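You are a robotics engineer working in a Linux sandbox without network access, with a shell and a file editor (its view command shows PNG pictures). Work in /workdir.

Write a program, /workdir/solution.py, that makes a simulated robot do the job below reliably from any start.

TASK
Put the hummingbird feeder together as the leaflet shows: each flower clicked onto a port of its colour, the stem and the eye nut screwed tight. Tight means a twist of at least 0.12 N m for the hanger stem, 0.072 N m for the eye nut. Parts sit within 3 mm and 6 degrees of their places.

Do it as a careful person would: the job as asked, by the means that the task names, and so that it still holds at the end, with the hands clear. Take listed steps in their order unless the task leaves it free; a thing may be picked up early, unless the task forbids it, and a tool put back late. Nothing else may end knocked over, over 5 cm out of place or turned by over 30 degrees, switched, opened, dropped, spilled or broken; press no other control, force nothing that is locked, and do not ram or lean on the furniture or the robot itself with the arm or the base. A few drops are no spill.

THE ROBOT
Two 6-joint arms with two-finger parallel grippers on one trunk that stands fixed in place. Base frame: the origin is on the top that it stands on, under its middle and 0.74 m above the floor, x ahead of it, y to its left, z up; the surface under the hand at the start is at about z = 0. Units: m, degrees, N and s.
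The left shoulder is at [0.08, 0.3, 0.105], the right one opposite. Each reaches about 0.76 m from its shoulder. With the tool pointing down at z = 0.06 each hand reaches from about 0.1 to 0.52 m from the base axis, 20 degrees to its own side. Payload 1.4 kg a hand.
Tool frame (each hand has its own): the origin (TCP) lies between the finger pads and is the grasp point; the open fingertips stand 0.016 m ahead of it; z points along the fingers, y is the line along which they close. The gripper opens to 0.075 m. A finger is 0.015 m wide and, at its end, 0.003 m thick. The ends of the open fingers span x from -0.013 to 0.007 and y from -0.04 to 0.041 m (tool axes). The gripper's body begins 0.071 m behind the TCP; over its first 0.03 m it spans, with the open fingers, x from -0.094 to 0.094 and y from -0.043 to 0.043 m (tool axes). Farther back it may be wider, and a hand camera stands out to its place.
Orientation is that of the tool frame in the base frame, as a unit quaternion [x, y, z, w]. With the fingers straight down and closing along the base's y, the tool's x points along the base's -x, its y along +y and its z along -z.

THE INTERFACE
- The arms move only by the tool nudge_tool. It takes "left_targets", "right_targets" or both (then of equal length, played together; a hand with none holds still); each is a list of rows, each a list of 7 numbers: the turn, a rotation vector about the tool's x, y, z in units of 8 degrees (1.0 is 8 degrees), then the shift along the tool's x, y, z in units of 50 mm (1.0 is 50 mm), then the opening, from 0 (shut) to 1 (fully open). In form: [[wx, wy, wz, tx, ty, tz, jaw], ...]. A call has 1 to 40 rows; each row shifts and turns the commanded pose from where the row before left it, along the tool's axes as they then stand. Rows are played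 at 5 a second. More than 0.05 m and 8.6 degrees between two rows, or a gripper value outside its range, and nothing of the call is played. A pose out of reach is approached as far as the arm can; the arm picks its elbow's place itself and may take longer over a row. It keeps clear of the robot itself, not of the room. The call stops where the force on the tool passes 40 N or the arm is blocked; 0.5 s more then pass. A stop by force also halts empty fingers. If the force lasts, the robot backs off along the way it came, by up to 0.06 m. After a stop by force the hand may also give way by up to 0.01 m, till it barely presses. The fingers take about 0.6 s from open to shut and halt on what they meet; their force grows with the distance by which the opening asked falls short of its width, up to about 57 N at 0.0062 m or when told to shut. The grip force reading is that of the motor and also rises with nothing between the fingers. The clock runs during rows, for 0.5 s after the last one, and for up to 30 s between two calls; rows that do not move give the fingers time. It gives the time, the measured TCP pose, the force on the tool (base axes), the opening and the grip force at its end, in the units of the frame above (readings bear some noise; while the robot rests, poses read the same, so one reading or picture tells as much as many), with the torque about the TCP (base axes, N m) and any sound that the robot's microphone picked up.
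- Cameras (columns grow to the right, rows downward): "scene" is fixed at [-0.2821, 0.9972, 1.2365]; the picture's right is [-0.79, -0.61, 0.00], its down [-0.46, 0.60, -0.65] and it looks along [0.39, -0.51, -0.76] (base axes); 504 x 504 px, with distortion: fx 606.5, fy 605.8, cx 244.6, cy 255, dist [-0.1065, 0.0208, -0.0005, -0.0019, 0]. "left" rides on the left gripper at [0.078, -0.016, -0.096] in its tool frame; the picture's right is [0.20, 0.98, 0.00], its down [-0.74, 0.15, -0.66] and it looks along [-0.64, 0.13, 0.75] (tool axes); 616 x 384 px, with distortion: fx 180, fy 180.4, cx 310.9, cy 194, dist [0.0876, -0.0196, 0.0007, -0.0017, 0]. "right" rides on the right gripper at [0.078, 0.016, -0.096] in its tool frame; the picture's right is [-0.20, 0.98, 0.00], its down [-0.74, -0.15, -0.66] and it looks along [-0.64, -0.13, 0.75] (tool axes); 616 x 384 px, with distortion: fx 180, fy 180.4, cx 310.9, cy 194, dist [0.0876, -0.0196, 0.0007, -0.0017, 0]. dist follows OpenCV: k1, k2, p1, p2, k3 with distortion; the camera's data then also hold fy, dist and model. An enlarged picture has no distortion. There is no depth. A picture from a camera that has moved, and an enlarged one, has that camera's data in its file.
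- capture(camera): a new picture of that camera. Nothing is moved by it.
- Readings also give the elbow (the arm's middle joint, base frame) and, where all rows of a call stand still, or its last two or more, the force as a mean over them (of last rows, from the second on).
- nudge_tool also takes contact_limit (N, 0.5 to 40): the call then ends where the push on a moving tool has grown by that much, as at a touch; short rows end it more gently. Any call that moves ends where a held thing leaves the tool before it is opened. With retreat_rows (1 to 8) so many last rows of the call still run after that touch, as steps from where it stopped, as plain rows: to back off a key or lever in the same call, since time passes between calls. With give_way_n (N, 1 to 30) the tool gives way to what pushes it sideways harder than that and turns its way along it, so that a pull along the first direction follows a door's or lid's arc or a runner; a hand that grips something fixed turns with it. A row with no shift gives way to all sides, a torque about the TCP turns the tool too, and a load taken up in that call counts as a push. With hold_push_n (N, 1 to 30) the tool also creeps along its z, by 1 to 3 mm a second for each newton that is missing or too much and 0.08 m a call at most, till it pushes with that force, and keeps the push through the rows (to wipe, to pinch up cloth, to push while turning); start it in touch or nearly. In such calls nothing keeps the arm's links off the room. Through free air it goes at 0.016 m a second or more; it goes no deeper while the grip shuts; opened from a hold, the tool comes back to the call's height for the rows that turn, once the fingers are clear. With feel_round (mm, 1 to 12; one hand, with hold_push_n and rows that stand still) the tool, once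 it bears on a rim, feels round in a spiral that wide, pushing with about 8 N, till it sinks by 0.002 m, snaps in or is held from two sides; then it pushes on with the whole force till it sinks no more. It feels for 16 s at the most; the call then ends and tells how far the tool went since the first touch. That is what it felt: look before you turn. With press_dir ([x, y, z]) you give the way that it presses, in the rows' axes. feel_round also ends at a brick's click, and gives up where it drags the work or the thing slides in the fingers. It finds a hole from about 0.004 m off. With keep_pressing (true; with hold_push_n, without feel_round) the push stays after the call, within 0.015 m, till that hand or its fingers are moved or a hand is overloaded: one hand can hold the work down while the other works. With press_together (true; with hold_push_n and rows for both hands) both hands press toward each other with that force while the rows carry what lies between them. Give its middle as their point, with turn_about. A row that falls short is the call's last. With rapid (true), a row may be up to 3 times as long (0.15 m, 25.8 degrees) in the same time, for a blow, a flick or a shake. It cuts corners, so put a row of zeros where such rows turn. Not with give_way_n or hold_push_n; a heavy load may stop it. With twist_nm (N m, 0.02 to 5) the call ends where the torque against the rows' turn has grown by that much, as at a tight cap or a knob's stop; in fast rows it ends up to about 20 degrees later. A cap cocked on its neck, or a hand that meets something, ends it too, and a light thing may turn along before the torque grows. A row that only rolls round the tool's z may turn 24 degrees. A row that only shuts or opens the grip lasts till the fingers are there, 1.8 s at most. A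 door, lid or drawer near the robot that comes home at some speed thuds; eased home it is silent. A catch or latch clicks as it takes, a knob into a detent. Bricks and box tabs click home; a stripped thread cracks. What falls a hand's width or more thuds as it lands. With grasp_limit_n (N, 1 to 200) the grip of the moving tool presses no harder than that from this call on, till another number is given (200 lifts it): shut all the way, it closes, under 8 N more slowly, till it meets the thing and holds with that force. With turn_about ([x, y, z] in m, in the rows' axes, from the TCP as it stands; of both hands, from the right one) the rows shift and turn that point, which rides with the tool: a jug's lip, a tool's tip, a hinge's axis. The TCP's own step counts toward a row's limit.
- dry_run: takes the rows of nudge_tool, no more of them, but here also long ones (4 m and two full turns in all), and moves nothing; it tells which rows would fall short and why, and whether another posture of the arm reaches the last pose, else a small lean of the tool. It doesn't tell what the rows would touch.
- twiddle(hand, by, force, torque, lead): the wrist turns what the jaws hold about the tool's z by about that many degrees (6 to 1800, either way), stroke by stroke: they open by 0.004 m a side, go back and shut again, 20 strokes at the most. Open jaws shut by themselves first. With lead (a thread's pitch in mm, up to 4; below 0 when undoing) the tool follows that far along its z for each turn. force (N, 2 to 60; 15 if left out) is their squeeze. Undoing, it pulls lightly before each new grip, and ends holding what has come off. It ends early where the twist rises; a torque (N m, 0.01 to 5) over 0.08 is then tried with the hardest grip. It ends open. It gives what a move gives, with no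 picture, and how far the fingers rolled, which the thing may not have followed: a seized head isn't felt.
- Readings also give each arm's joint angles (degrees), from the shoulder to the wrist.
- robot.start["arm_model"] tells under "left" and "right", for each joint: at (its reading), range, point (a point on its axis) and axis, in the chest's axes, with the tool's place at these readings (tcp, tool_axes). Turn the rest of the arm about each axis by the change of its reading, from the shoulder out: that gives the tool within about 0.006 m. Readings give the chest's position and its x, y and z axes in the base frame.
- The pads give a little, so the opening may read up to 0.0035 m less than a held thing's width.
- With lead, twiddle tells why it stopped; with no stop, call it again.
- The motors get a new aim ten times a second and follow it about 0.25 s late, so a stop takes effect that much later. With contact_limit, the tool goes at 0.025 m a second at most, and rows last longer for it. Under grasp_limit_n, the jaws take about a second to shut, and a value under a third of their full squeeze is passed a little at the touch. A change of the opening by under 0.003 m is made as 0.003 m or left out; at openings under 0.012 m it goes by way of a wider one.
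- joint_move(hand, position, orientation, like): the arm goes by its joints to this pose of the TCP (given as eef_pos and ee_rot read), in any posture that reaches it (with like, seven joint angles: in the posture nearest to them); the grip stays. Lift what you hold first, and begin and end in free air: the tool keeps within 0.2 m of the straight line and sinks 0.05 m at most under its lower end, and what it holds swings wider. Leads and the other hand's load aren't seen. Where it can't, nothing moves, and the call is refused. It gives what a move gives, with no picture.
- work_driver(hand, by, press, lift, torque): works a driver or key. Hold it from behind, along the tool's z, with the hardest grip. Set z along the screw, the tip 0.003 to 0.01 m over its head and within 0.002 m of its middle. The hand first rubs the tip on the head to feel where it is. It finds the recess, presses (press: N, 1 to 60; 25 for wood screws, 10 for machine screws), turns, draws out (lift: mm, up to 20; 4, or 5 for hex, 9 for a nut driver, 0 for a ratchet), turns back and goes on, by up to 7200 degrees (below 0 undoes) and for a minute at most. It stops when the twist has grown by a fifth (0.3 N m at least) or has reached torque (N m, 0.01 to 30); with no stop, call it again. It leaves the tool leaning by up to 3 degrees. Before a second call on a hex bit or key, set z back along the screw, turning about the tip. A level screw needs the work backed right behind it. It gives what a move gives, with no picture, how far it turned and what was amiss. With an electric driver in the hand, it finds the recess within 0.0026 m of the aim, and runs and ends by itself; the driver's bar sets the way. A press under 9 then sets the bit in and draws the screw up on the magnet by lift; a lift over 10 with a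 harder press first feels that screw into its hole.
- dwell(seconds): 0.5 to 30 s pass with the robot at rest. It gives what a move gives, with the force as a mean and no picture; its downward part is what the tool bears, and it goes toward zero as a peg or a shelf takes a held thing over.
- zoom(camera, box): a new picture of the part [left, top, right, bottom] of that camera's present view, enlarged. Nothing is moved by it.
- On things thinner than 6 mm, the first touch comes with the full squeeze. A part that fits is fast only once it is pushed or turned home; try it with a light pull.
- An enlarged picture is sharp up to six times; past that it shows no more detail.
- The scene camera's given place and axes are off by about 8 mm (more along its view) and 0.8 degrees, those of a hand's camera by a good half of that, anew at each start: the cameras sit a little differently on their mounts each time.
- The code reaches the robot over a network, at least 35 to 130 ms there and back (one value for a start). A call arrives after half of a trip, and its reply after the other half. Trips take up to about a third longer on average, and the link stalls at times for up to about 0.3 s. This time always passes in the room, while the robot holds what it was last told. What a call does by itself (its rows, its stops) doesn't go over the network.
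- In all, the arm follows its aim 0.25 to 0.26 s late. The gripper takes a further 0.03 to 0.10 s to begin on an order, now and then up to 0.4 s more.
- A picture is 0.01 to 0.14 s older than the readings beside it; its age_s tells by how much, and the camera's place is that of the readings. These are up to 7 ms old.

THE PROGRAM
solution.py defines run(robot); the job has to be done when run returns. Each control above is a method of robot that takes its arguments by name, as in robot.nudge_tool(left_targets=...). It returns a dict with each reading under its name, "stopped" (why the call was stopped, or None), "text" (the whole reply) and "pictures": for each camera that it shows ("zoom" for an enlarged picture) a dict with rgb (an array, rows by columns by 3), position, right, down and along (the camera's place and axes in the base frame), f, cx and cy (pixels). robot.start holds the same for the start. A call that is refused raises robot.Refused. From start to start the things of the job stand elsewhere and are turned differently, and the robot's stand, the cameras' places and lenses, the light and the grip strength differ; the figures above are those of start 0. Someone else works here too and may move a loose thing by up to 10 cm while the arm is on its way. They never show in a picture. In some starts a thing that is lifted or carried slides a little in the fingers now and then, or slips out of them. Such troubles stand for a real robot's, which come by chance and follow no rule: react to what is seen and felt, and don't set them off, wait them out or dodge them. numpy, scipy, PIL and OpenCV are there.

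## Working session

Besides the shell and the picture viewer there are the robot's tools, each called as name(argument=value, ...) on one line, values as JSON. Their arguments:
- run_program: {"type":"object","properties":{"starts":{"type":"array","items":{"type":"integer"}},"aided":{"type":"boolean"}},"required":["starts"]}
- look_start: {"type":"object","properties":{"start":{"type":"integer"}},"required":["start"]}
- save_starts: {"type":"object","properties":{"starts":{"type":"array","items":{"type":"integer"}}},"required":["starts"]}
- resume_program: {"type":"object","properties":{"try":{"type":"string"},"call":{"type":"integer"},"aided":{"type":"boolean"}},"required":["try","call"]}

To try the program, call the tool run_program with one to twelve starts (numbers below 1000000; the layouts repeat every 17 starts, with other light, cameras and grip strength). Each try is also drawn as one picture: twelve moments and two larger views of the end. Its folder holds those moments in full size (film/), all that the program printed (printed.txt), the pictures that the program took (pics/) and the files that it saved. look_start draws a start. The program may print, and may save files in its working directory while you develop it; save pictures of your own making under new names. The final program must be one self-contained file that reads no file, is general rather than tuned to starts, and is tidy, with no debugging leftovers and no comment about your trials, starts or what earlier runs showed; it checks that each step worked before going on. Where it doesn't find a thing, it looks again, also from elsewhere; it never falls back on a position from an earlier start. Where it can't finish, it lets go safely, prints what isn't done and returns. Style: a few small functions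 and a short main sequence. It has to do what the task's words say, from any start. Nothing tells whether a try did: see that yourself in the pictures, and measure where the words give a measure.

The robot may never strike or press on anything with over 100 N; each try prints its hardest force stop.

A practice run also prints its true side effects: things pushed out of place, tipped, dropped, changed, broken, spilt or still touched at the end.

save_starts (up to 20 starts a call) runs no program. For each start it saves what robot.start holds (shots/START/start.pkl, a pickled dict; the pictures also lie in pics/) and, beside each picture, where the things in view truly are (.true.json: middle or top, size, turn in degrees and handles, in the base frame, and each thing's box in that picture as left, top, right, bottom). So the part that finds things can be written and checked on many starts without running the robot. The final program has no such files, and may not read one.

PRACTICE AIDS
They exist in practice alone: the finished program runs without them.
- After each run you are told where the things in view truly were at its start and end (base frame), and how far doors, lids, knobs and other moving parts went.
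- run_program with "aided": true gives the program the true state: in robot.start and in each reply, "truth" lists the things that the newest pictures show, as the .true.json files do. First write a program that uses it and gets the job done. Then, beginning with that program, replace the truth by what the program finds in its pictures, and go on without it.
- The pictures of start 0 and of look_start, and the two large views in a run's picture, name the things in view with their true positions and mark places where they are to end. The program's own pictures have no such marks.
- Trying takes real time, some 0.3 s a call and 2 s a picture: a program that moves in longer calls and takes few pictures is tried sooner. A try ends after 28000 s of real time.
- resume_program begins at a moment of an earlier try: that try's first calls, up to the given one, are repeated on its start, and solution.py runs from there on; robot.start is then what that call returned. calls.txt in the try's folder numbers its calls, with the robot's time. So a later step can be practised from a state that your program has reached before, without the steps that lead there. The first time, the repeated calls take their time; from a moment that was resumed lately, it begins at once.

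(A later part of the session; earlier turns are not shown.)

```bash
cd /workdir/dev; cat p6_pick.py
```

```text
# ------------------------------------------------------------------- picking


class Hold(NamedTuple):
    width: float  # mm between the fingers
    floor: float  # mm: height of the fingers' ends in the part's frame
    reach: float  # mm along the fingers, from the TCP, at which they pinch
    force: float = 200
    slack: float = 4.5  # mm by which the opening may read less


class Goal(NamedTuple):
    poses: list  # where a part may be set down
    rise: float = 0.03  # m of free way over them
    lean: float = 44  # degrees by which the tool may lean there
    leeway: float = 5  # mm that the hand needs, at least, between itself and the robot when it takes the part


HOLDS = {"perch ring": Hold(6, 0, 13), "cover": Hold(26, 9, 9), "basin": Hold(6, 68, 8), "yellow flower": Hold(26.5, 2, 12),
         "white flower": Hold(26.5, 2, 12), "sealing ring": Hold(24, 1, 13, 20), "hanger stem": Hold(22, 61, 8),
         "rain guard": Hold(24, 19.5, 12), "ant moat": Hold(56, 10, 8, 25), "eye nut": Hold(26, 1.5, 12),
         "lying nut": Hold(41, 4, 8, slack=19), "tipped nut": Hold(41, 4, 8, slack=19)}
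FINGER_ENDS = np.array([[7, 0, 15], [-4, 0, 15], [-12, 0, 3]]) * MM
GAP = 0.014  # by which the open fingers clear a part


def pinch(hold, yaw, lean, at=(0, 0)):
    """The tool's pose in a part's frame for a hold on the vertical through at."""
    R = tool_axes(yaw, lean)
    tip = R @ [0.001, 0, hold.reach * MM]
    return pose([at[0] - tip[0], at[1] - tip[1], hold.floor * MM - (FINGER_ENDS @ R[2]).min()], R)


def grasps(kind):
    """The ways to take a part."""
    if kind is RING:
        spots = [(a + side, rot(2, a * DEG)[:2, 0] * 0.101) for a in np.add.outer(np.arange(0, 360, 60), (20, 40)).ravel() for side in (90, -90)]
    elif kind in LYING_NUTS:
        spots = [(0, (-0.007, 0)), (180, (-0.007, 0)), (90, (0.0065, 0)), (-90, (0.0065, 0))]
    else:
        spots = [(a, (0, 0)) for a in (range(18, 360, 36) if kind.period == 72 else range(0, 360, 20))]
    return [pinch(HOLDS[kind.name], yaw * DEG, lean * DEG, at) for yaw, at in spots for lean in range(-32, 41, 8)]


def opening_for(kind):
    return min(HOLDS[kind.name].width * MM + GAP, FULL_OPENING)


def turned(T, step=20):
    return [T @ pose(R=rot(2, a * DEG)) for a in range(0, 360, step)]


def best_end(scene, arm, part, grip, goal):
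    """Cost and pose of the place at which the arm best sets down a part that it holds."""
    tools = np.array(goal.poses) @ inv(grip)
    costs = [awkwardness(scene, arm, T, opening_for(part.kind), goal.rise, ignore=[part, scene.feeder])
             if slant(-T[:3, 2]) < goal.lean * DEG else np.inf for T in tools]
    return min(costs), goal.poses[np.argmin(costs)]


def plans(scene, part, T, goal):
    """Cost, arm and grasp of the ways that suit both a part lying at T and its goal, the best first."""
    options = list(itertools.product(scene.arms, grasps(part.kind)))
    queue = sorted((awkwardness(scene, arm, T @ grasp, opening_for(part.kind), ignore=[part]) + 3 * scene.setbacks * scene.random.random(), k, False)
                   for k, (arm, grasp) in enumerate(options))
    while queue and queue[0][0] < np.inf:
        cost, k, whole = heapq.heappop(queue)
        arm, grasp = options[k]
        if whole:
            yield cost, arm, grasp
        else:
            heapq.heappush(queue, (cost + best_end(scene, arm, part, inv(grasp), goal)[0], k, True))


def upright(T):
    return pose(T[:3, 3], rot(2, heading(T[:, 0])))


def nearest_turn(T, reference):
    """T turned about its z to where it is turned least from the reference."""
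    return T @ pose(R=rot(2, heading((inv(T) @ reference)[:, 0])))


def look_at(arm, part, doubt=0.008, picture=None):
    """Correct a part's pose from a close picture, in great doubt also its turn; False if it is not there."""
    picture = picture or arm.photo(part.corners(), doubt)
    guess, spread = upright(part.pose), (doubt, doubt, doubt / 3, 0.01, 0.01, 0.3)
    if doubt > 0.005:
        guess[2, 3] = np.clip(guess[2, 3], -0.003, 0.003)
    fits = [(*fit(picture, part.kind.shape, guess, spread, doubt), part.kind)]
    if doubt > 0.005 and part.kind.period:
        fits += [(*match(picture, kind, guess, spread, doubt), kind) for kind in (NUTS if part.kind in NUTS else [part.kind])]
    T, _, score, kind = max(fits, key=lambda entry: entry[2])
    if kind in FLOWERS:
        T, _, score = centre_on_dot(picture, upright(T), doubt)
    if score > 0.45:
        part.kind, part.pose = kind, T if kind.period else nearest_turn(T, guess)
    return score > 0.45


def make_sure_of(arm, part, doubt=0.008, picture=None):
    name = part.kind.name
    part.lost = not look_at(arm, part, doubt, picture)
    if part.lost or part.kind.name != name:
        raise Failed("the %s is not as it was left" % name)


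def felt(kind):
    """Whether a part is so small that its height is felt rather than seen."""
    return 0 < HOLDS[kind.name].floor < 3


def look_at_held(arm, picture=None, lifted_yet=True):
    """Correct the pose of the held part in the tool's frame, and hide it in the picture; gives the score of the fit.
    Where a small part shows nearer or farther after it was lifted, it has slid up or down in the fingers."""
    part = arm.held
    part.pose = before = arm.tool() @ arm.grip
    picture = picture or arm.photo(part.corners(), 0.005)
    spread = (0.003, 0.003, 0.0001, 0.003, 0.003, 0.1) if felt(part.kind) else (0.003, 0.003, 0.002, 0.03, 0.03, 0.1)
    if part.kind in FLOWERS:
        T, _, score = centre_on_dot(picture, before, 0.005)
    else:
        near, far = (fit(picture, part.kind.shape, before, spread, doubt) for doubt in (0.002, 0.005))
        T, _, score = far if far[2] > near[2] + 0.1 else near
    if felt(part.kind) and lifted_yet:
        sight = T[:3, 3] + UP * 0.009 - picture.camera[:3, 3]
        T[:3, 3] += sight * np.dot((before - T)[:2, 3], sight[:2]) / np.dot(sight[:2], sight[:2])
    if score > 0.45:
        part.pose, arm.grip = T, inv(arm.tool()) @ T
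    picture.hide(pieces_of(part.kind.shape), part.pose)
    return score


def miss(arm, T):
    """By how much the fingertips lie off their place for the tool pose T."""
    return apply(arm.tool(), FINGERTIPS.mean(0)) - apply(T, FINGERTIPS.mean(0))


def settle(arm, T, tolerance=0.0012, tries=3):
    for _ in range(tries):
        slide(arm, T)
        if np.linalg.norm(miss(arm, T)) < tolerance:
            break


def touch_table(arm, part, grasp):
    """Feel with the open fingers how high the table lies, and move the part along the line of sight to that height."""
    sight = part.place - arm.camera()[:3, 3]
    for depth in (0.008, 0.013, 0.018):
        slide(arm, lifted(part.pose @ grasp, -depth), 0.15, touching=True)
        if arm.borne():
            break
    height = apply(arm.tool(), FINGER_ENDS)[:, 2].min()
    if height > (0.01 if arm.borne() else 0.006):
        give_up(arm, part, "is not reached by the fingers")
    part.pose[:3, 3] += sight / sight[2] * (height - part.place[2])


def give_up(arm, part, trouble):
    let_go(arm, opening_for(part.kind), 0.04)
    raise Failed("the %s %s" % (part.kind.name, trouble))


def leeway(scene, arm, T):
    """By how many mm, up to 10, the hand may stray from its way down to T before the robot holds it back; below 0 if it is not let there."""
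    ways = [arm.joints(pose(spot) @ T) for radius in (0, 5, 10) for height in (40, 16, -4) for spot in circle(radius, height, n=4 if radius else 1)]
    ways = list(itertools.takewhile(lambda q: joint_margin(q) > -5, ways))
    for route in itertools.islice(routes(scene, arm, ways[0], 0.025), 0, 12, 3):
        path = sketch(arm, route, 13)
        reached = arm.allowed([*path, *ways]) - len(path)
        if reached >= -1:
            return np.interp(reached, (0, 3, 15, 27), (-10, 0, 5, 10))
    return -10


def choose_grasp(scene, part, goal):
    """The arm and grasp that suit best, counting against each how little leeway it has; None if none has enough."""
    best, choice = np.inf, None
    for cost, arm, grasp in itertools.islice(plans(scene, part, part.pose, goal), 80):
        if cost + 1 > best:
            break
        park(scene, scene.other(arm))
        arm.opening = opening_for(part.kind)
        spare = leeway(scene, arm, part.pose @ grasp)
        cost += 1.2 * (10 - spare)
        if spare >= goal.leeway and cost < best:
            best, choice = cost, (arm, grasp)
    return choice


def reach_for(scene, part, goal):
    """Bring the open fingers just over a part; gives the arm and the grasp, or None if none suits the goal."""
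    planned, choice = part.pose, choose_grasp(scene, part, goal)
    if not choice:
        return None
    arm, grasp = choice
    travel(scene, arm, arm.reach(lifted(part.pose @ grasp, 0.04)))
    make_sure_of(arm, part)
    if slant(part.pose[:3, 0], planned[:3, 0]) > 20 * DEG:
        return reach_for(scene, part, goal)
    settle(arm, lifted(upright(part.pose) @ grasp, 0.016), 0.003, 2)
    make_sure_of(arm, part, 0.004)
    part.pose = upright(part.pose)
    if apart(miss(arm, part.pose @ grasp), (0, 0)) > 0.003:
        slide(arm, lifted(part.pose @ grasp, 0.016))
    return arm, grasp


def pick(scene, part, goal):
    """Take a part so that it can be set down at its goal; gives the arm that holds it, or None if there is no such way."""
    hold, choice = HOLDS[part.kind.name], reach_for(scene, part, goal)
    if not choice:
        return None
    arm, grasp = choice
    if felt(part.kind):
        touch_table(arm, part, grasp)
    settle(arm, part.pose @ grasp)
    set_jaws(arm, 0, grasp_limit_n=hold.force)
    if not -hold.slack < arm.width / MM - hold.width < 3:
        give_up(arm, part, "was not caught")
    arm.held, arm.held_width, part.source = part, arm.width, part.pose
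    arm.grip = arm.first_grip = inv(arm.tool()) @ part.pose
    if felt(part.kind):
        look_at_held(arm, lifted_yet=False)
    slide(arm, lifted(arm.tool(), 0.01 if part is scene.feeder else 0.03))
    if part is not scene.feeder:
        look_at_held(arm)
    return arm


def let_go(arm, opening, rise):
    arm.held = None
    set_jaws(arm, opening)
    slide(arm, lifted(arm.tool(), rise))


def free_spot(scene, part, near):
    """A pose on the table, as near to a place as leaves room round the part."""
    spots = near[:2] + np.mgrid[-0.2:0.2:0.01, -0.2:0.2:0.01].reshape(2, -1).T
    spots = np.insert(spots, 2, 0, axis=1)
    room = scene.room(spots, [other for other in scene.parts if other is not part]) - part.radius
    return pose(spots[np.argmin(np.linalg.norm(spots[:, :2] - near[:2], axis=1) + np.interp(room, (-0.1, 0.005, 0.01, 0.04), (9, 1, 0.1, 0)))])


def handy_spots(scene, part):
    """A free spot in front of each arm."""
    return [free_spot(scene, part, arm_base(hand) + (0.28, 0, 0)) for hand in SIDE]


def put_down(scene, arm, goal):
    """Set the held part on the table; a nut that is set down steeply rights itself."""
    part = arm.held
    cost, spot = best_end(scene, arm, part, arm.grip, goal)
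    if cost == np.inf:
        raise Failed("no place for the " + part.kind.name)
    travel(scene, arm, arm.reach(lifted(spot, 0.01 if part is scene.feeder else 0.03) @ inv(arm.grip)), 0.6)
    slide(arm, lifted(spot, -0.004) @ inv(arm.grip), 0.15, touching=True)
    part.pose = arm.tool() @ arm.grip
    if part.kind in LYING_NUTS and slant(spot[:3, 2]) > 45 * DEG:
        part.kind, part.pose = NUT, part.pose @ LYING_NUTS[part.kind]
    part.pose = upright(lifted(part.pose, -part.place[2]))
    let_go(arm, opening_for(part.kind), 0.04)
    make_sure_of(arm, part)


def relay(scene, part, goal):
    """Lay a part down where it can well be picked for its goal."""
    spots = [T for spot in handy_spots(scene, part) for T in turned(spot, 30 if part.kind in LYING_NUTS else 360)]
    costs = [next(map(first, plans(scene, part, T, goal)), 99) for T in spots]
    stop = Goal([U for T, cost in zip(spots, costs) if cost < min(costs) + 3 for U in turned(T, part.kind.period or 20)], leeway=-5)
    arm = pick(scene, part, stop)
    if not arm:
        raise Failed("no way to take the " + part.kind.name)
    put_down(scene, arm, stop)


def fetch(scene, part, goal):
    """Pick a part for its goal; where it lies badly for that, first lay it down better."""
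    for _ in range(3):
        arm = pick(scene, part, goal)
        if arm:
            return arm
        relay(scene, part, goal)
    raise Failed("no way to bring the " + part.kind.name)


def stand_up(scene, nut):
    height, angle = {"lying nut": (11, 56), "tipped nut": (16, 74)}[nut.kind.name]
    goal = Goal([T @ pose(UP * height * MM, rot(1, -angle * DEG)) for spot in handy_spots(scene, nut) for T in turned(spot)])
    put_down(scene, fetch(scene, nut, goal), goal)
```

```bash
cd /workdir/dev; cat p7_mount.py p8_main.py
```

```text
# ------------------------------------------------------------------ mounting


class Mount(NamedTuple):
    seat: float  # mm: the height in the feeder's frame at which the mouth of the part's hole ends up
    pin: float  # mm: the top of what the part goes over
    lean: float = 20  # degrees by which the tool may lean; beyond that the camera judges a small part's place badly
    thread: float = 0  # mm of the way that are screwed
    mouth: float = 0  # mm: the height of the mouth in the part's frame
    fall: float = 3  # mm that it slides on by itself when it is let go

    @property
    def entry(self):
        return (self.pin - self.seat) * MM

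    @property
    def hover(self):
        """The height over the seat at which the part passes over the pin."""
        return self.entry + (self.mouth + 13) * MM


MOUNTS = {"perch ring": Mount(30.3, 42.5, 44), "cover": Mount(42, 84, 44, fall=6), "yellow flower": Mount(48, 56), "white flower": Mount(48, 56),
          "sealing ring": Mount(64, 84, fall=12), "hanger stem": Mount(71.5, 84, 44, thread=4.4),
          "rain guard": Mount(141.5, 192.5, 44, mouth=14, fall=8), "ant moat": Mount(155.5, 192.5, 44, fall=8),
          "eye nut": Mount(181.5, 192.5, 44, thread=4.4)}
SCREW_HOLDS = {"hanger stem": Hold(22, 63, 8), "eye nut": Hold(26, 5, 12)}
TAPS = np.mgrid[-4.5:4.6:0.25, -3:3.1:0.25].reshape(2, -1).T * MM  # where a pin may be, from where it is seen
TIGHT = 0.25  # N m as read, of which less than 0.1 is the wrist's friction


def mount_of(arm):
    return MOUNTS[arm.held.kind.name]


def mouth(arm):
    """The pose of the mouth of the held part's hole in the tool's frame, with its x the way that the camera looks."""
    return nearest_turn(arm.grip @ pose(UP * mount_of(arm).mouth * MM), pose(R=TOOL_DOWN))


def offset(scene, arm, seat):
    """Where the held part's mouth is, seen from a seat."""
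    return (inv(scene.feeder.pose @ seat) @ arm.tool() @ mouth(arm))[:3, 3]


def over(scene, arm, seat, height):
    """The tool pose that holds the part over a seat."""
    return scene.feeder.pose @ seat @ pose(UP * height) @ inv(mouth(arm))


def photo_of_both(scene, arm, doubt):
    arm.held.pose = arm.tool() @ arm.grip
    picture = arm.photo(np.vstack([arm.held.corners(), scene.feeder.corners()]), doubt)
    look_at_held(arm, picture)
    return picture


def goal_on_feeder(scene, kind):
    way = MOUNTS[kind.name]
    places = [PORTS[k][1] for k in scene.free_ports if PORTS[k][0] + " flower" == kind.name] or [(0, 0)]
    poses = [T for at in places for T in turned(scene.feeder.pose @ pose(np.r_[at, way.seat - way.mouth] * MM))]
    return Goal(poses, way.hover, way.lean)


def bring(scene, arm):
    """Carry the held part to where the camera sees both it and the feeder; gives its seat in the feeder's frame."""
    part, way = arm.held, mount_of(arm)
    cost, T = best_end(scene, arm, part, arm.grip, goal_on_feeder(scene, part.kind))
    if cost == np.inf:
        raise Failed("the %s does not reach the feeder" % part.kind.name)
    seat = inv(scene.feeder.pose) @ T @ inv(arm.grip) @ mouth(arm)
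    above = over(scene, arm, seat, way.hover)
    aside = 1.4 * part.radius * (part.kind in (COVER, GUARD, MOAT))
    views = [pose(side * share * aside * unit(above[:3, 1] * (1, 1, 0))) @ above for share in (1, 0.5, 0) for side in (1, -1)]
    costs = [awkwardness(scene, arm, T, arm.width, 0, part_spheres(part.kind, arm.grip)) + k // 2 * 10 for k, T in enumerate(views)]
    travel(scene, arm, arm.reach(views[np.argmin(costs)] if min(costs) < np.inf else above), 0.7)
    picture = photo_of_both(scene, arm, 0.01)
    make_sure_of(arm, scene.feeder, 0.01, picture)
    if part.kind is COVER:
        centre_on_pin(scene.feeder, picture)
    if aside:
        slide(arm, over(scene, arm, seat, way.hover - 0.003))
    return seat


def centre_on_pin(feeder, picture):
    """The perch ring has play on the basin, and is all that shows under the cover: note how it lies from the pin."""
    (colour, ring), *basin = feeder.kind.shape
    T = fit(picture, basin, feeder.pose, IN_PLANE, 0.003)[0]
    feeder.kind, feeder.pose = replace(feeder.kind, shape=[(colour, moved(inv(T) @ feeder.pose, ring)), *basin]), T


def align(scene, arm, seat):
    """Come to just over the pin, every joint turning one way only."""
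    def short_of_it(share):
        return arm.reach(over(scene, arm, seat, mount_of(arm).entry + 0.002)) - share * RUN_UP

    for tolerance in (0.0008, 0.001, 0.0013, 0.0016):
        sweep({arm: [short_of_it(1)]}, 0.3)
        sweep({arm: [arm.q + ONWARD * np.maximum(ONWARD * (short_of_it(0.6) - arm.q), 0.25 * DEG)]}, 0.2)
        for share, doubt in ((0.3, 0.004), (0.1, 0.002), (0, None)):
            if doubt:
                make_sure_of(arm, scene.feeder, doubt, photo_of_both(scene, arm, 0.004))
            creep(arm, arm.tool(short_of_it(share)), mouth(arm)[:3, 3])
        if apart(offset(scene, arm, seat), (0, 0)) < tolerance:
            break


def click(scene, arm, seat):
    """Push a flower harder and harder until its snap is heard; False if it stays on top of the port."""
    height = offset(scene, arm, seat)[2]
    for push in (9, 16, 23, 29):
        heard = "snap" in press(arm, push)["text"]
        if heard or height - offset(scene, arm, seat)[2] < 0.0002 * push:
            break
    press(arm, 0)
    if push > 16 and not heard:
        slide(arm, lifted(arm.tool(), 0.02))
        raise Failed("the flower does not click on")
    return heard


def sink(scene, arm, seat):
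    """Lower a part that has found its pin; False unless it then stands where it may be let go."""
    way = mount_of(arm)
    if offset(scene, arm, seat)[2] > way.entry - 0.0035 and not arm.borne():
        creep(arm, over(scene, arm, seat, way.entry - 0.01), mouth(arm)[:3, 3], touching=True)
    if offset(scene, arm, seat)[2] < way.entry - 0.0035:
        slide(arm, over(scene, arm, seat @ pose(offset(scene, arm, seat) * (1, 1, 0)), way.thread * MM - 0.005), 0.15, touching=True)
    height = offset(scene, arm, seat)[2] / MM - way.thread
    return height < way.fall and (height > -3 or arm.borne())


def tap(scene, arm, seat):
    """Try to bring the held part down the pin; gives None, or else where it came to rest, seen from the pin's top."""
    way, bring_down = mount_of(arm), click if arm.held.kind in FLOWERS else sink
    align(scene, arm, seat)
    if slant(arm.grip[:3, 2], arm.first_grip[:3, 2]) > 4 * DEG:
        slide(arm, lifted(arm.tool(), 0.015))
        raise Failed("the %s has turned in the fingers" % arm.held.kind.name)
    creep(arm, over(scene, arm, seat, way.entry - 0.007), mouth(arm)[:3, 3], touching=True)
    rest = offset(scene, arm, seat) - UP * way.entry
    if bring_down(scene, arm, seat):
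        return None
    slide(arm, lifted(arm.tool(), way.entry + 0.008 - offset(scene, arm, seat)[2]))
    return rest


def set_on(scene, arm, seat):
    """Find the pin by light taps, each where it is most likely to be. The first tells how far along the line of sight it lies."""
    def near(spot, spread):
        return np.exp(-0.5 * (((TAPS - spot[:2]) / MM / spread) ** 2).sum(1))

    spot, rest = np.zeros(3), tap(scene, arm, seat)
    if rest is None:
        return
    sight = apply(scene.feeder.pose @ seat, UP * mount_of(arm).entry) - arm.camera()[:3, 3]
    shift = (scene.feeder.pose @ seat)[:3, :3].T @ sight / sight[2] * np.clip(rest[2], -0.002, 0.003)
    odds = near(spot, (1.8, 0.9)) * near(shift, 2)
    for _ in range(10):
        odds *= 1 - 0.8 * np.max([near(passed, 0.9) for passed in np.linspace(spot, spot + rest, 5)], axis=0)
        spot = np.r_[TAPS[odds.argmax()], shift[2]]
        rest = tap(scene, arm, seat @ pose(spot))
        if rest is None:
            return
    slide(arm, over(scene, arm, seat, mount_of(arm).hover))
    raise Failed("the %s does not go on" % arm.held.kind.name)


def grown(feeder, kind, T):
    """What the feeder looks like with a part of a kind at T. It may turn along with the screws, so from then on only round things count."""
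    way, shape = MOUNTS[kind.name], [(colour, moved(T, pieces)) for colour, pieces in kind.shape]
    body = feeder.body + [(radius + apart(T[:3, 3], (0, 0)) / MM, bottom + T[2, 3] / MM, top + T[2, 3] / MM) for radius, bottom, top in kind.body]
    if kind in (COVER, SEAL, GUARD, MOAT):
        shape.append(("yellow", [lathe((2.8, np.vstack(pieces_of(shape))[:, 2].max() / MM), (2.8, way.pin))]))
    if kind is RING:
        return replace(feeder, shape=[*shape, ("white", [lathe((74.4, 41.1), (74.4, 42.5), n=96)]), feeder.shape[1]], body=body)
    if kind is COVER:
        return Kind(feeder.name, [shape[0], ("", feeder.shape[0][1]), *shape[1:]], body, ("red", 45, 0, 77, 50), 120)
    if kind is STEM:
        feeder = replace(feeder, shape=[entry for entry in feeder.shape if apart(entry[1][0].mean(0), (0, 0)) < 0.01], period=0)
    if kind is NUT:
        shape = [("", [lathe((13, way.seat), (13, way.seat + 45))])]
    return replace(feeder, shape=feeder.shape + shape, body=body)


def add_to_feeder(scene, part, T):
    feeder = scene.feeder
    if part.kind is COVER:
        feeder.pose, T = feeder.pose @ pose(R=T[:3, :3]), pose(T[:3, 3])
    feeder.kind = grown(feeder.kind, part.kind, T)
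    scene.free_ports = [k for k in scene.free_ports if apart(PORTS[k][1] * MM, T[:3, 3]) > 0.01]
    scene.parts.remove(part)


def mount(scene, kind):
    """Put a part of a kind onto the feeder, and see that it stays there."""
    feeder, way = scene.feeder, MOUNTS[kind.name]
    for part in scene.parts:
        if kind is NUT and part.kind in LYING_NUTS:
            stand_up(scene, part)
    part = min(scene.of(kind), key=lambda part: apart(part.place, feeder.place))
    arm = fetch(scene, part, goal_on_feeder(scene, kind))
    seat = bring(scene, arm)
    set_on(scene, arm, seat)
    T = nearest_turn(lifted(seat, -way.mouth * MM), inv(feeder.pose) @ arm.tool() @ arm.grip)
    let_go(arm, opening_for(kind), min(way.hover, 0.04))
    part.pose = feeder.pose @ lifted(T, way.thread * MM)
    picture = arm.photo(np.vstack([part.corners(), feeder.corners()]), 0.005)
    make_sure_of(arm, part, 0.005, picture)
    add_to_feeder(scene, part, T)
    look_at(arm, feeder, 0.005, picture)


def centre_feeder(scene):
    """Move the feeder to where both hands reach all of it."""
    spot = free_spot(scene, scene.feeder, np.array([0.24, 0.02]))
    if apart(scene.feeder.place, spot[:3, 3]) > 0.04:
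        goal = Goal(turned(spot))
        put_down(scene, fetch(scene, scene.feeder, goal), goal)


def widest_stroke(scene, axis, hold):
    """The arm and its grips on the axis, from first to last, that turn a screw farthest at a time."""
    options = []
    for arm, lean in itertools.product(scene.arms, (8, 16, 24, 32)):
        grips = [pinch(hold, bearing(arm.hand, axis[:3, 3]) + a * DEG, lean * DEG) for a in range(85, -86, -10)]
        grips = [grip for grip in grips if awkwardness(scene, arm, axis @ grip, 0.04, 0.008, ignore=[scene.feeder]) < np.inf]
        options.append((lean / 6 - len(grips), arm, grips))
    return min(options, key=first)[1:]


def twist(arm, postures, push):
    """Turn through the postures under a push that keeps the feeder from turning along; True once the screw is tight."""
    for chunk in np.array_split(postures, 3):
        torque = play({arm: [*chunk, chunk[-1]]}, True, push, rapid=True)[arm.hand + "_torque"][2]
        if torque > TIGHT:
            break
    press(arm, 0)
    return torque > TIGHT


def screw(scene, kind):
    """Screw a part that sits on its thread tight, stroke by stroke."""
    feeder, hold, seat = scene.feeder, SCREW_HOLDS[kind.name], UP * MOUNTS[kind.name].seat * MM
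    arm, grips = widest_stroke(scene, pose(apply(feeder.pose, seat)), hold)
    if len(grips) < 5:
        raise Failed("the %s is out of reach" % kind.name)
    park(scene, scene.other(arm))
    arm.opening = FULL_OPENING
    travel(scene, arm, arm.joints(pose(apply(feeder.pose, seat)) @ grips[0]), 0.7)
    make_sure_of(arm, feeder, 0.01)
    tight = False
    for turns in np.arange(0, 7, (len(grips) - 1) / 36):
        postures = [arm.reach(pose(apply(feeder.pose, seat)) @ grip) for grip in grips]
        sweep({arm: postures[:1]}, 0.3)
        set_jaws(arm, 0, grasp_limit_n=200)
        if not -hold.slack < arm.width / MM - hold.width < 3:
            break
        expected, tight = tight or turns > 3, twist(arm, postures, 5 if turns < 5 else 8)
        if tight and expected:
            return set_jaws(arm, FULL_OPENING)
        set_jaws(arm, hold.width * MM + GAP)
        sweep({arm: postures[::-1]})
        look_at(arm, feeder, 0.006)
    set_jaws(arm, FULL_OPENING)
    raise Failed("the %s does not come tight" % kind.name)


# ---------------------------------------------------------------------- main


def free_hands(scene):
    """Lay down whatever is held, near the arm's middle or where it came from."""
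    for arm in scene.arms:
        if arm.held:
            spots = [free_spot(scene, arm.held, arm.held.source[:3, 3])] + handy_spots(scene, arm.held)
            put_down(scene, arm, Goal([T for spot in spots[:1 if arm.held is scene.feeder else 3] for T in turned(spot)]))


def persist(scene, step, *details):
    """Do a step; after a failure, free the hands, find what went astray and try again."""
    for setbacks in range(7):
        scene.setbacks = setbacks
        try:
            free_hands(scene)
            for part in scene.parts:
                if part.lost:
                    search(scene, part)
            return step(scene, *details)
        except Failed as failure:
            trouble = failure
    raise trouble


def withdraw(scene):
    for arm in scene.arms:
        park(scene, arm)


STEPS = [(mount, RING), (mount, COVER), (centre_feeder,), *[(mount, YELLOW)] * 3, *[(mount, WHITE)] * 3, (mount, SEAL),
         (mount, STEM), (screw, STEM), (mount, GUARD), (mount, MOAT), (mount, NUT), (screw, NUT), (withdraw,)]


def run(robot):
    scene, steps = Scene(robot), list(STEPS)
    try:
        survey(scene)
        while steps:
            persist(scene, *steps[0])
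            steps.pop(0)
        print("The feeder is put together.")
    except (Failed, robot.Refused) as failure:
        print("Stopped: %s. Not done: %s." % (failure, ", ".join(step.__name__ + " " + kind[0].name for step, *kind in steps if kind)))
        with contextlib.suppress(Failed, robot.Refused):
            free_hands(scene)
            withdraw(scene)
```

```bash
cd /workdir/dev; cat h_dev.py xt.py xall.py x9.py build.py ov.py mo.py; ls; ls /workdir; ls /workdir/tries 2>/dev/null | tail -30
```

```text
# ===================================================================== dev hooks
import pickle, base64, zlib, traceback, time as _time
np.set_printoptions(precision=1, suppress=True, linewidth=200)
DEV = dict(calls=0, shots=[], log=[], t=0, quiet=True, names={})
T0 = _time.time(); MAXT = 2200
def say(*a):
    with open('log.txt', 'a') as f: print('[%d %.0fs]' % (DEV['calls'], DEV['t']), *a, file=f)
def mm(v): return np.round(np.asarray(v) * 1e3, 1)
def show(e): return '%s %s' % (mm(e[:3]), np.round(e[3:] / DEG, 1))
def extra(r): return ' | '.join(l for l in r['text'].split('\n') if not l.startswith(('left_', 'right_', 'chest', 'head', 'time', 'left joints', 'right joints')) and 'stops so far' not in l)
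class Proxy:
    def __init__(s, robot): s._r, s.start, s.Refused = robot, robot.start, robot.Refused
    def __getattr__(s, name):
        f = getattr(s._r, name)
        def call(**k):
            DEV['calls'] += 1; r = f(**k); DEV['t'] = r.get('time_s', DEV['t'])
            DEV['dry'] = r['text']
            if DEV['t'] > MAXT: raise RuntimeError('too long')
            if name not in ('zoom', 'dry_run'):
                DEV['log'].append(dict(n=DEV['calls'], name=name, args=k, r={a: b for a, b in r.items() if a not in ('pictures', 'text', 'truth')}, aims={a.hand: (a.aim, a.way) for a in DEV['scene'].arms}))
                if extra(r) or r['stopped']: say('  ~', name, r['stopped'], extra(r)[:400])
            return r
        return call
_photo = Arm.photo
def photo(s, *a, **k):
    p = _photo(s, *a, **k); p.n = DEV['calls']; p.fits = []
    DEV['shots'].append(dict(n=p.n, f=p.f, cx=p.centre[0], cy=p.centre[1], camera=p.camera, hand=p.hand, q=p.q, fits=p.fits, width=s.width)); return p
Arm.photo = photo
_fit = fit
def fit(picture, shape, guess, spread, doubt=0.008):
    r = _fit(picture, shape, guess, spread, doubt)
    if not DEV['quiet'] and hasattr(picture, 'fits'):
        name = 'basin' if shape is DEV['scene'].feeder.kind.shape else next((k.name for k in list(globals().values())+NUTS if isinstance(k, Kind) and k.shape is shape), shape[0][0])
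        if any(f[0] == name and f[3] > r[2] for f in picture.fits): return r
        picture.fits[:] = [f for f in picture.fits if f[0] != name] + [(name, shape, r[0], r[2], guess, spread, doubt, r[1], zlib.compress(np.packbits(picture.screen).tobytes()))]
    return r
def kinds(): return {k.name: k for k in list(globals().values()) if isinstance(k, Kind)}
def checkpoint(scene, tag, note=''):
    parts = scene.parts; K = kinds()
    ref = lambda p: None if p is None else parts.index(p)
    st = dict(leaflet=scene.leaflet, parts=[{**vars(p), 'kind': p.kind.name if K.get(p.kind.name) is p.kind else next((i for i,k in enumerate(LYING_NUTS) if k is p.kind),tuple(vars(p.kind).values()))} for p in parts], calls=DEV['calls'], feeder=ref(scene.feeder),
              extra={k: v for k, v in vars(scene).items() if k not in ('robot', 'parts', 'leaflet', 'left', 'right', 'arms', 'feeder')},
              arms=[{**{k: v for k, v in vars(a).items() if k not in ('robot', 'reply')}, 'held': ref(a.held)} for a in scene.arms])
    pickle.dump(st, open('ck_%s.pkl' % tag, 'wb')); DEV['ck'] = tag; dump(); say('CK', tag, note, 'real %.0f cpu %.0f' % (_time.time() - T0, _time.process_time()))
def restore(scene):
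    st = pickle.load(open('/workdir/dev/state.pkl', 'rb')) if STATE == 'file' else pickle.loads(zlib.decompress(base64.b64decode(STATE)))
    scene.leaflet = st['leaflet']; DEV['calls'] = st['calls']; vars(scene).update(st['extra'])
    for d in st['parts']:
        p = Part(None, None); vars(p).update(d); p.kind = kinds()[d['kind']] if isinstance(d['kind'], str) else NUTS[1+d['kind']] if isinstance(d['kind'], int) else Kind(*d['kind']); scene.parts.append(p)
    scene.feeder = scene.parts[st['feeder']] if 'feeder' in st else scene.of(BASIN)[0]
    for a, d in zip(scene.arms, st['arms']):
        vars(a).update(d); a.held = None if d['held'] is None else scene.parts[d['held']]
def dump():
    pickle.dump(dict(shots=DEV['shots'], log=DEV['log'], errors={a.hand: a.errors for a in DEV['scene'].arms}), open('dev.pkl', 'wb'))
def dev_run(robot, body):
    scene = DEV['scene'] = Scene(Proxy(robot))
    try:
        if STATE: restore(scene)
        body(scene)
    except Exception:
        say(traceback.format_exc()[-1500:]); print(traceback.format_exc()[-200:])
    finally:
        import resource; print('last CK', DEV.get('ck'), 'fails', DEV.get('fails', 0), 'real %.0f cpu %.0f rss %d' % (_time.time() - T0, _time.process_time(), resource.getrusage(0).ru_maxrss / 1024))
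        dump()
def traced(name, after=None):
    f = globals()[name]
    def g(*a, **k):
        r = f(*a, **k)
        if after: after(r, *a, **k)
        return r
    globals()[name] = g
def tipx(arm, T): return show(pose_error(arm.tool(), T))
def tipx(arm, T): return show(pose_error(arm.tool(), T))
V=1
traced('slide',lambda r,arm,T,*a,**k: (V>2 and say('slide',mm(miss(arm,T)),'F',arm.reply[arm.hand+'_contact_force']), k.get('touching') and rep('slid',arm)))
traced('travel',lambda r,scene,arm,goal,*a,**k: V>1 and say('travel',arm.hand,np.round(goal/DEG),'lean %.0f'%(slant(-arm.tool()[:3,2])/DEG)))
traced('look_at',lambda r,arm,part,*a,**k: (V>1 or not r) and say('look',part.kind.name,r,mm(part.place),'tilt',mm(part.pose[:2,2])*.0573))
traced('look_at_held',lambda r,arm,*a,**k: (V>1 or r<.6) and say('held %.2f'%r,'width',mm(arm.width),mm(arm.grip[:3,3]),'tilt',mm((arm.tool()@arm.grip)[:2,2])*.0573))
def rep(t,arm):
    if 'seat' not in DEV or not arm.held: return
    r=arm.reply; h=arm.hand; P=inv(DEV['scene'].feeder.pose@DEV['seat'])@arm.tool()@mouth(arm)
    say(t,mm(P[:3,3]),'tilt',mm(P[:2,2])*.0573,'F',r[h+'_contact_force'])
traced('bring',lambda r,scene,arm,*a: (DEV.update(seat=r), V>0 and say('bring',arm.hand,np.round(arm.q/DEG),'lean %.0f'%(slant(-arm.tool()[:3,2])/DEG),'w',mm(arm.width))))
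traced('creep',lambda r,arm,T,p,touching=False: (V>1 or touching) and V>0 and rep('tap' if touching else 'creep',arm))
traced('align',lambda r,scene,arm,seat: V>0 and rep('aligned',arm))
traced('press',lambda r,arm,b: V>0 and b>0 and rep('press %d'%b,arm))
traced('click',lambda r,scene,arm,seat: V>0 and rep('click %s'%r,arm))
traced('twist',lambda r,arm,p,push: (V>1 or r) and say('twist',r,len(p),[l['r'][arm.hand+'_torque'][2] for l in DEV['log'][-4:-1]],arm.reply[arm.hand+'_torque'][2],mm(arm.tool()[2,3])))
traced('pick',lambda r,scene,part,*a: say('no direct pick') if r is None else say('picked',part.kind.name,r.hand,mm(part.source[:2,3]),'lean %.0f'%(slant(-r.tool()[:3,2])/DEG)))
traced('touch_table',lambda r,arm,part,g: say('felt',mm(part.place),arm.reply[arm.hand+'_contact_force'][2]))
traced('put_down',lambda r,*a: say('put down'))
_mba=Arm.allowed
def _mb(s,P):
    r=_mba(s,P)
    if r<len(P) and sys._getframe(1).f_code.co_name!='leeway': say('GUARDED',s.hand,r,len(P),np.round(P[-1]/DEG),re.sub(r'row [\d, ]+ \(','(',DEV['dry'])[:110])
    return r
Arm.allowed=_mb
import sys
LW=[]
traced('leeway',lambda r,scene,arm,T: LW.append('%s%.0f:%.1f'%(arm.hand[0],slant(-T[:3,2])/DEG,r)))
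traced('choose_grasp',lambda r,scene,part,goal: (say('grasp',r and r[0].hand,r and np.round(r[0].joints(part.pose@r[1])/DEG),len(LW),*LW),LW.clear()))
traced('tap',lambda r,*a: r is not None and say('rest',mm(r)))
traced('search',lambda r,scene,part: say('FOUND',part.kind.name,mm(part.place)))
_Fi=Failed.__init__
def _fi(s,*a):
    _Fi(s,*a); say('FAILED:',*a); DEV['fails']=DEV.get('fails',0)+1
    if DEV['fails']>MAXFAIL: raise RuntimeError('too many failures')
MAXFAIL=4
Failed.__init__=_fi
def steps(scene,a=0,b=99):
    DEV['quiet']=False
    for k,st in enumerate(STEPS):
        if a<=k<b:
            persist(scene,*st); DEV.pop('seat',None); checkpoint(scene,str(k+1),st[0].__name__+' '+(st[1].name if st[1:] else ''))
def run(robot): dev_run(robot,body)
V=2; MAXFAIL=12
def body(scene):
    survey(scene); say('survey',[(p.kind.name[:6],*np.int32(p.place[:2]*1e3).tolist()) for p in scene.parts]); checkpoint(scene,'0')
    steps(scene)
V=2; MAXFAIL=0
def body(scene):
    steps(scene,12)
import sys,glob,base64,zlib,pickle
# usage: build.py experiment.py [run start checkpoint]
src=''.join(open(f).read() for f in sorted(glob.glob('/workdir/dev/p[1-9]*.py')))
if len(sys.argv)>1:
    st=''
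    if len(sys.argv)>2:
        d=glob.glob(f'/workdir/runs/{int(sys.argv[2]):03d}_*start{sys.argv[3]}*')[0]; raw=open(f'{d}/ck_{sys.argv[4]}.pkl','rb').read()
        st=base64.b64encode(zlib.compress(raw)).decode(); print(d,'call',pickle.loads(raw)['calls'])
    src+=open('/workdir/dev/h_dev.py').read()+f'STATE={st!r}\n'+open('/workdir/dev/xt.py').read()+open(sys.argv[1]).read()
open('/workdir/solution.py','w').write(src); compile(src,'solution.py','exec')
from dv import *
from raw import files
import zlib
# usage: ov.py run start [call numbers | a-b] : overlays of fits
def dev(n,s='*'):
    d=folder(n,s); D=pickle.load(open(d+'/dev.pkl','rb')); F=files(d)
    off=0
    if D['shots'] and max(F)!=D['shots'][-1]['n']: off=max(F)-D['shots'][-1]['n']
    for x in D['shots']: x['file']=F.get(x['n']+off)
    return D
def unz(b,p): return np.unpackbits(np.frombuffer(zlib.decompress(b),np.uint8)).reshape(p.dark.shape)
def pic_of(d):
    p=Picture({**d,'rgb':cv2.imread(d['file'])[...,::-1].copy()},d['camera'],d['hand'],d['q']); p.n=d['n']; p.fits=d['fits']
    if p.fits: p.screen=unz(p.fits[0][8],p)
    return p
if __name__=='__main__':
    D=dev(sys.argv[1],sys.argv[2]); sel=set(); sc=.8; cols=3
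    for a in sys.argv[3:]:
        if a[0]=='s': sc=float(a[1:])
        elif a[0]=='c': cols=int(a[1:])
        else: sel|=set(range(int(a.split('-')[0]),int(a.split('-')[-1])+1))
    out=[]
    for d in D['shots']:
        if (d['n'] in sel or (not sel and d['fits'])) and len(out)<18:
            p=pic_of(d); out.append(('%d %s '%(d['n'],d['hand'][0])+' '.join('%s %.2f'%(f[0][:6],f[3]) for f in d['fits']),draw(p,[(f[1],f[2],np.packbits(unz(f[8],p))) for f in d['fits']],sc)))
    sheet(out,cols=cols)
from ov import *
# mo.py run:start:calls,... overlays from several starts
out=[]; sc=.8; cols=3; raw=False
for a in sys.argv[1:]:
    if a=='raw': raw=True
    elif a[0]=='s': sc=float(a[1:])
    elif a[0]=='c': cols=int(a[1:])
    else:
        r,s,ns=a.split(':'); D=dev(r,s); ns=list(map(int,ns.split(',')))
        for d in D['shots']:
            if d['n'] in ns:
                p=pic_of(d); out.append(('%s:%d %s '%(s,d['n'],d['hand'][0])+' '.join('%s %.2f'%(f[0][:6],f[3]) for f in d['fits']),draw(p,[] if raw else [(f[1],f[2],np.packbits(unz(f[8],p))) for f in d['fits']],sc)))
sheet(out,cols=cols)
bak10
bak6
bak7
bak8
bak9
build.py
cr.py
dv.py
e1.py
e2.py
e3.py
e4.py
ed.py
explib.py
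fit0.py
g1.py
g10.py
g11.py
g2.py
g3.py
g3b.py
g4.py
g5.py
g6.py
g7.py
g8.py
g9.py
guard.pkl
h_dev.py
kfit.py
kin.py
lay.py
lg.sh
mo.py
old.py
old_motion0.py
ov.py
p1_kin.py
p2_shapes.py
p3_vision.py
p3b_cal.py
p4_motion.py
p5_scene.py
p6_pick.py
p7_mount.py
p8_main.py
pics4.pkl
pnp4.pkl
pnp7_2.pkl
pnp7_5.pkl
pnp7_9.pkl
raw.py
sm.py
t1.py
t10.py
t11.py
t12.py
t13.py
t14.py
t15.py
t16.py
t17.py
t18.py
t19.py
t2.py
t20.py
t21.py
t22.py
t3.py
t30.py
t31.py
t32.py
t33.py
t34.py
t35.py
t36.py
t37.py
t38.py
t39.py
t4.py
t40.py
t41.py
t42.py
t43.py
t44.py
t5.py
t50.py
t51.py
t52.py
t53.py
t54.py
t55.py
t6.py
t60.py
t61.py
t62.py
t63.py
t64.py
t65.py
t66.py
t67.py
t68.py
t69.py
t7.py
t70.py
t71.py
t72.py
t73.py
t8.py
t9.py
taps.pkl
taps.py
viz.py
x1.py
x10.py
x11.py
x2.py
x3.py
x4.py
x5.py
x6.py
x7.py
x8.py
x9.py
xall.py
xt.py
dev
pics
runs
shots
solution.py
start0
```

```bash
cd /workdir/dev; python3 build.py xall.py; cat dv.py raw.py sm.py lg.sh; ls /workdir/runs | tail -14
```

```text
import pickle,sys,glob,json,re,time
for _f in sorted(glob.glob('/workdir/dev/p[1-8]*.py')): exec(open(_f).read())
from viz import *
from scipy.optimize import least_squares
np.set_printoptions(precision=2,suppress=True,linewidth=200)
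def campose(p): return pose(p['position'],Rotation.from_matrix(np.array([p['right'],p['down'],p['along']]).T).as_matrix())
def draw(pic,items,scale=1,crop=None):
    im=cv2.resize(pic.rgb.astype(np.uint8),None,fx=scale,fy=scale,interpolation=cv2.INTER_CUBIC); U=[]
    for shape,T,*scr in items:
        screen=np.unpackbits(scr[0]).reshape(pic.dark.shape) if scr else pic.screen
        for c,pieces in shape[::-1]:
            P,N,_,screen=outline(pic,pieces,T,screen)
            if not c: continue
            u=(pic.pixels(P)+.5)*scale-.5; U.append(u)
            for v in u: cv2.circle(im,(int(v[0]*16),int(v[1]*16)),8,(0,0,255) if c!='black' else (0,255,255),-1,cv2.LINE_AA,4)
    if crop:
        c=np.vstack(U).mean(0).astype(int); im=cv2.getRectSubPix(im,crop,(float(c[0]),float(c[1])))
    return im
def truth(s):
    allt=[]
    for c in ['scene','left','right']:
        for t in json.load(open(f'/workdir/shots/{s%17}/pics/000_{c}.true.json'))['things']:
            if not any(t['name']==u['name'] and t['centre']==u['centre'] for u in allt): allt.append(t)
    return allt
def geomfit(views,make,p0,free,spread=(.003,.003,.003,.004,.004,.05),iters=5,doubt=.004):
    """views: list of (picture,T guess). Fits shape parameters jointly with poses."""
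    p=dict(p0); Ts=[fit(pic,make(p),T,(.01,.01,.01)+tuple(spread[3:]),doubt)[0] for pic,T in views]
    for it in range(iters):
        obs=[]; sh=make(p)
        for (pic,G),T in zip(views,Ts):
            o=[]
            for gi,(c,pieces) in enumerate(sh):
                P,N,_,_=outline(pic,pieces,T,pic.screen)
                if not len(P): continue
                off,ok=edge_offsets(pic,c,pic.pixels(P),N,5 if it<2 else 3); ok&=~np.isnan(off)
                # express samples as combination of two corners
                pts,(a,b),_=silhouette(pic,pieces,T); d=pts[b]-pts[a]; t=np.clip(((P[:,None]-pts[a])*d).sum(-1)/((d*d).sum(-1)+1e-18),0,1)
                k=np.argmin(np.linalg.norm(pts[a]+t[...,None]*d-P[:,None],axis=-1),1); t=t[np.arange(len(k)),k]
                o.append((gi,a[k][ok],b[k][ok],t[ok,None],N[ok],(pic.pixels(P)+N*off[:,None])[ok]))
            obs.append(o)
        def res(x):
            q=dict(p); q.update({k:p[k]+x[6*len(Ts)+i] for i,k in enumerate(free)}); V=[np.vstack(g[1]) for g in make(q)]; R=[]
            for n,((pic,G),T,o) in enumerate(zip(views,Ts,obs)):
                T=nudged(T,x[6*n:6*n+6]*[1e-3,1e-3,1e-3,1e-2,1e-2,1e-2])
                for gi,a,b,t,N,Q in o: R.append(((pic.pixels(apply(T,V[gi][a]*(1-t)+V[gi][b]*t))-Q)*N).sum(1))
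                R.append(pose_error(T,G)/spread*.5)
            R.append(x[6*len(Ts):]/5); return np.concatenate(R)
        r=least_squares(res,np.zeros(6*len(Ts)+len(free)),loss='cauchy',f_scale=1 if it<2 else .5,max_nfev=8,diff_step=None)
        Ts=[nudged(T,r.x[6*n:6*n+6]*[1e-3,1e-3,1e-3,1e-2,1e-2,1e-2]) for n,T in enumerate(Ts)]
        p.update({k:p[k]+r.x[6*len(Ts)+i] for i,k in enumerate(free)})
    print('n',len(r.fun),'med',np.median(abs(r.fun)).round(3),{k:round(float(p[k]),2) for k in free},'dz',np.array([(T-G)[2,3] for T,(_,G) in zip(Ts,views)])*1e3)
    return p,Ts
from viz import *
import os
def files(d):
    calls=[int(l.split()[0]) for l in open(d+'/calls.txt') if 'zoom' in l]
    fs=sorted(glob.glob(d+'/pics/*_zoom.png'),key=lambda f:int(os.path.basename(f).split('_')[0]))
    return dict(zip(calls[-len(fs):],fs))
if __name__=='__main__':
    d=folder(sys.argv[1],sys.argv[2]); sel=[]; sc=.8; cols=3
    for a in sys.argv[3:]:
        if a[0]=='s': sc=float(a[1:])
        elif a[0]=='c': cols=int(a[1:])
        else: sel+=range(int(a.split('-')[0]),int(a.split('-')[-1])+1)
    F=files(d); sheet([(n,cv2.imread(F[n])[...,::-1]) for n in sel if n in F][:16],cols=cols,scale=sc)
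import sys,glob,re
for d in sorted(glob.glob(f'/workdir/runs/{int(sys.argv[1]):03d}_start*')):
    s=d.split('start')[1]
    if sys.argv[2:] and s not in sys.argv[2:]: continue
    out=[]; taps=0; lean=''
    for l in open(d+'/log.txt'):
        m=re.match(r'\[(\d+) (\d+)s\] (.*)',l)
        if not m: continue
        n,t,x=m.groups()
        if x.startswith('tap'): taps+=1
        if x.startswith('picked'): lean=re.search(r' (l|r)\w+ \[',x)[1]+x.split()[-1]
        if x.startswith('CK'): out.append(f"{x.split()[1]}({lean}{'t%d'%taps if taps>1 else ''})"); taps=0; lean=''
        if x.startswith('FAILED'): out.append(f"<{n} {lean} t{taps} {x[12:][:40]}>"); taps=0
        if x.startswith('FOUND'): out.append(f"[{n} F]")
        if '~' in x and 'snap' not in x: out.append(f"~{n}:"+re.sub(r'  ~ nudge_tool (None )?','',x)[:34])
    print(s,t+'s',' '.join(out),'\n')
#!/bin/bash
# lg.sh run start from to [filter]
awk -v a=$3 -v b=$4 '{n=substr($1,2)+0} n>=a && n<=b' /workdir/runs/$(printf %03d $1)_start$2/log.txt | grep -v -E "${5:-zzzz}" | sed 's/  */ /g; s/\[ /[/g; s/\. /.0 /g; s/\.\]/.0]/g' | cut -c1-${W:-130}
027_start84
028_start82
029_start100
029_start116
029_start85
029_start86
029_start87
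029_start91
029_start92
029_start93
029_start94
029_start97
029_start98
029_start99
```

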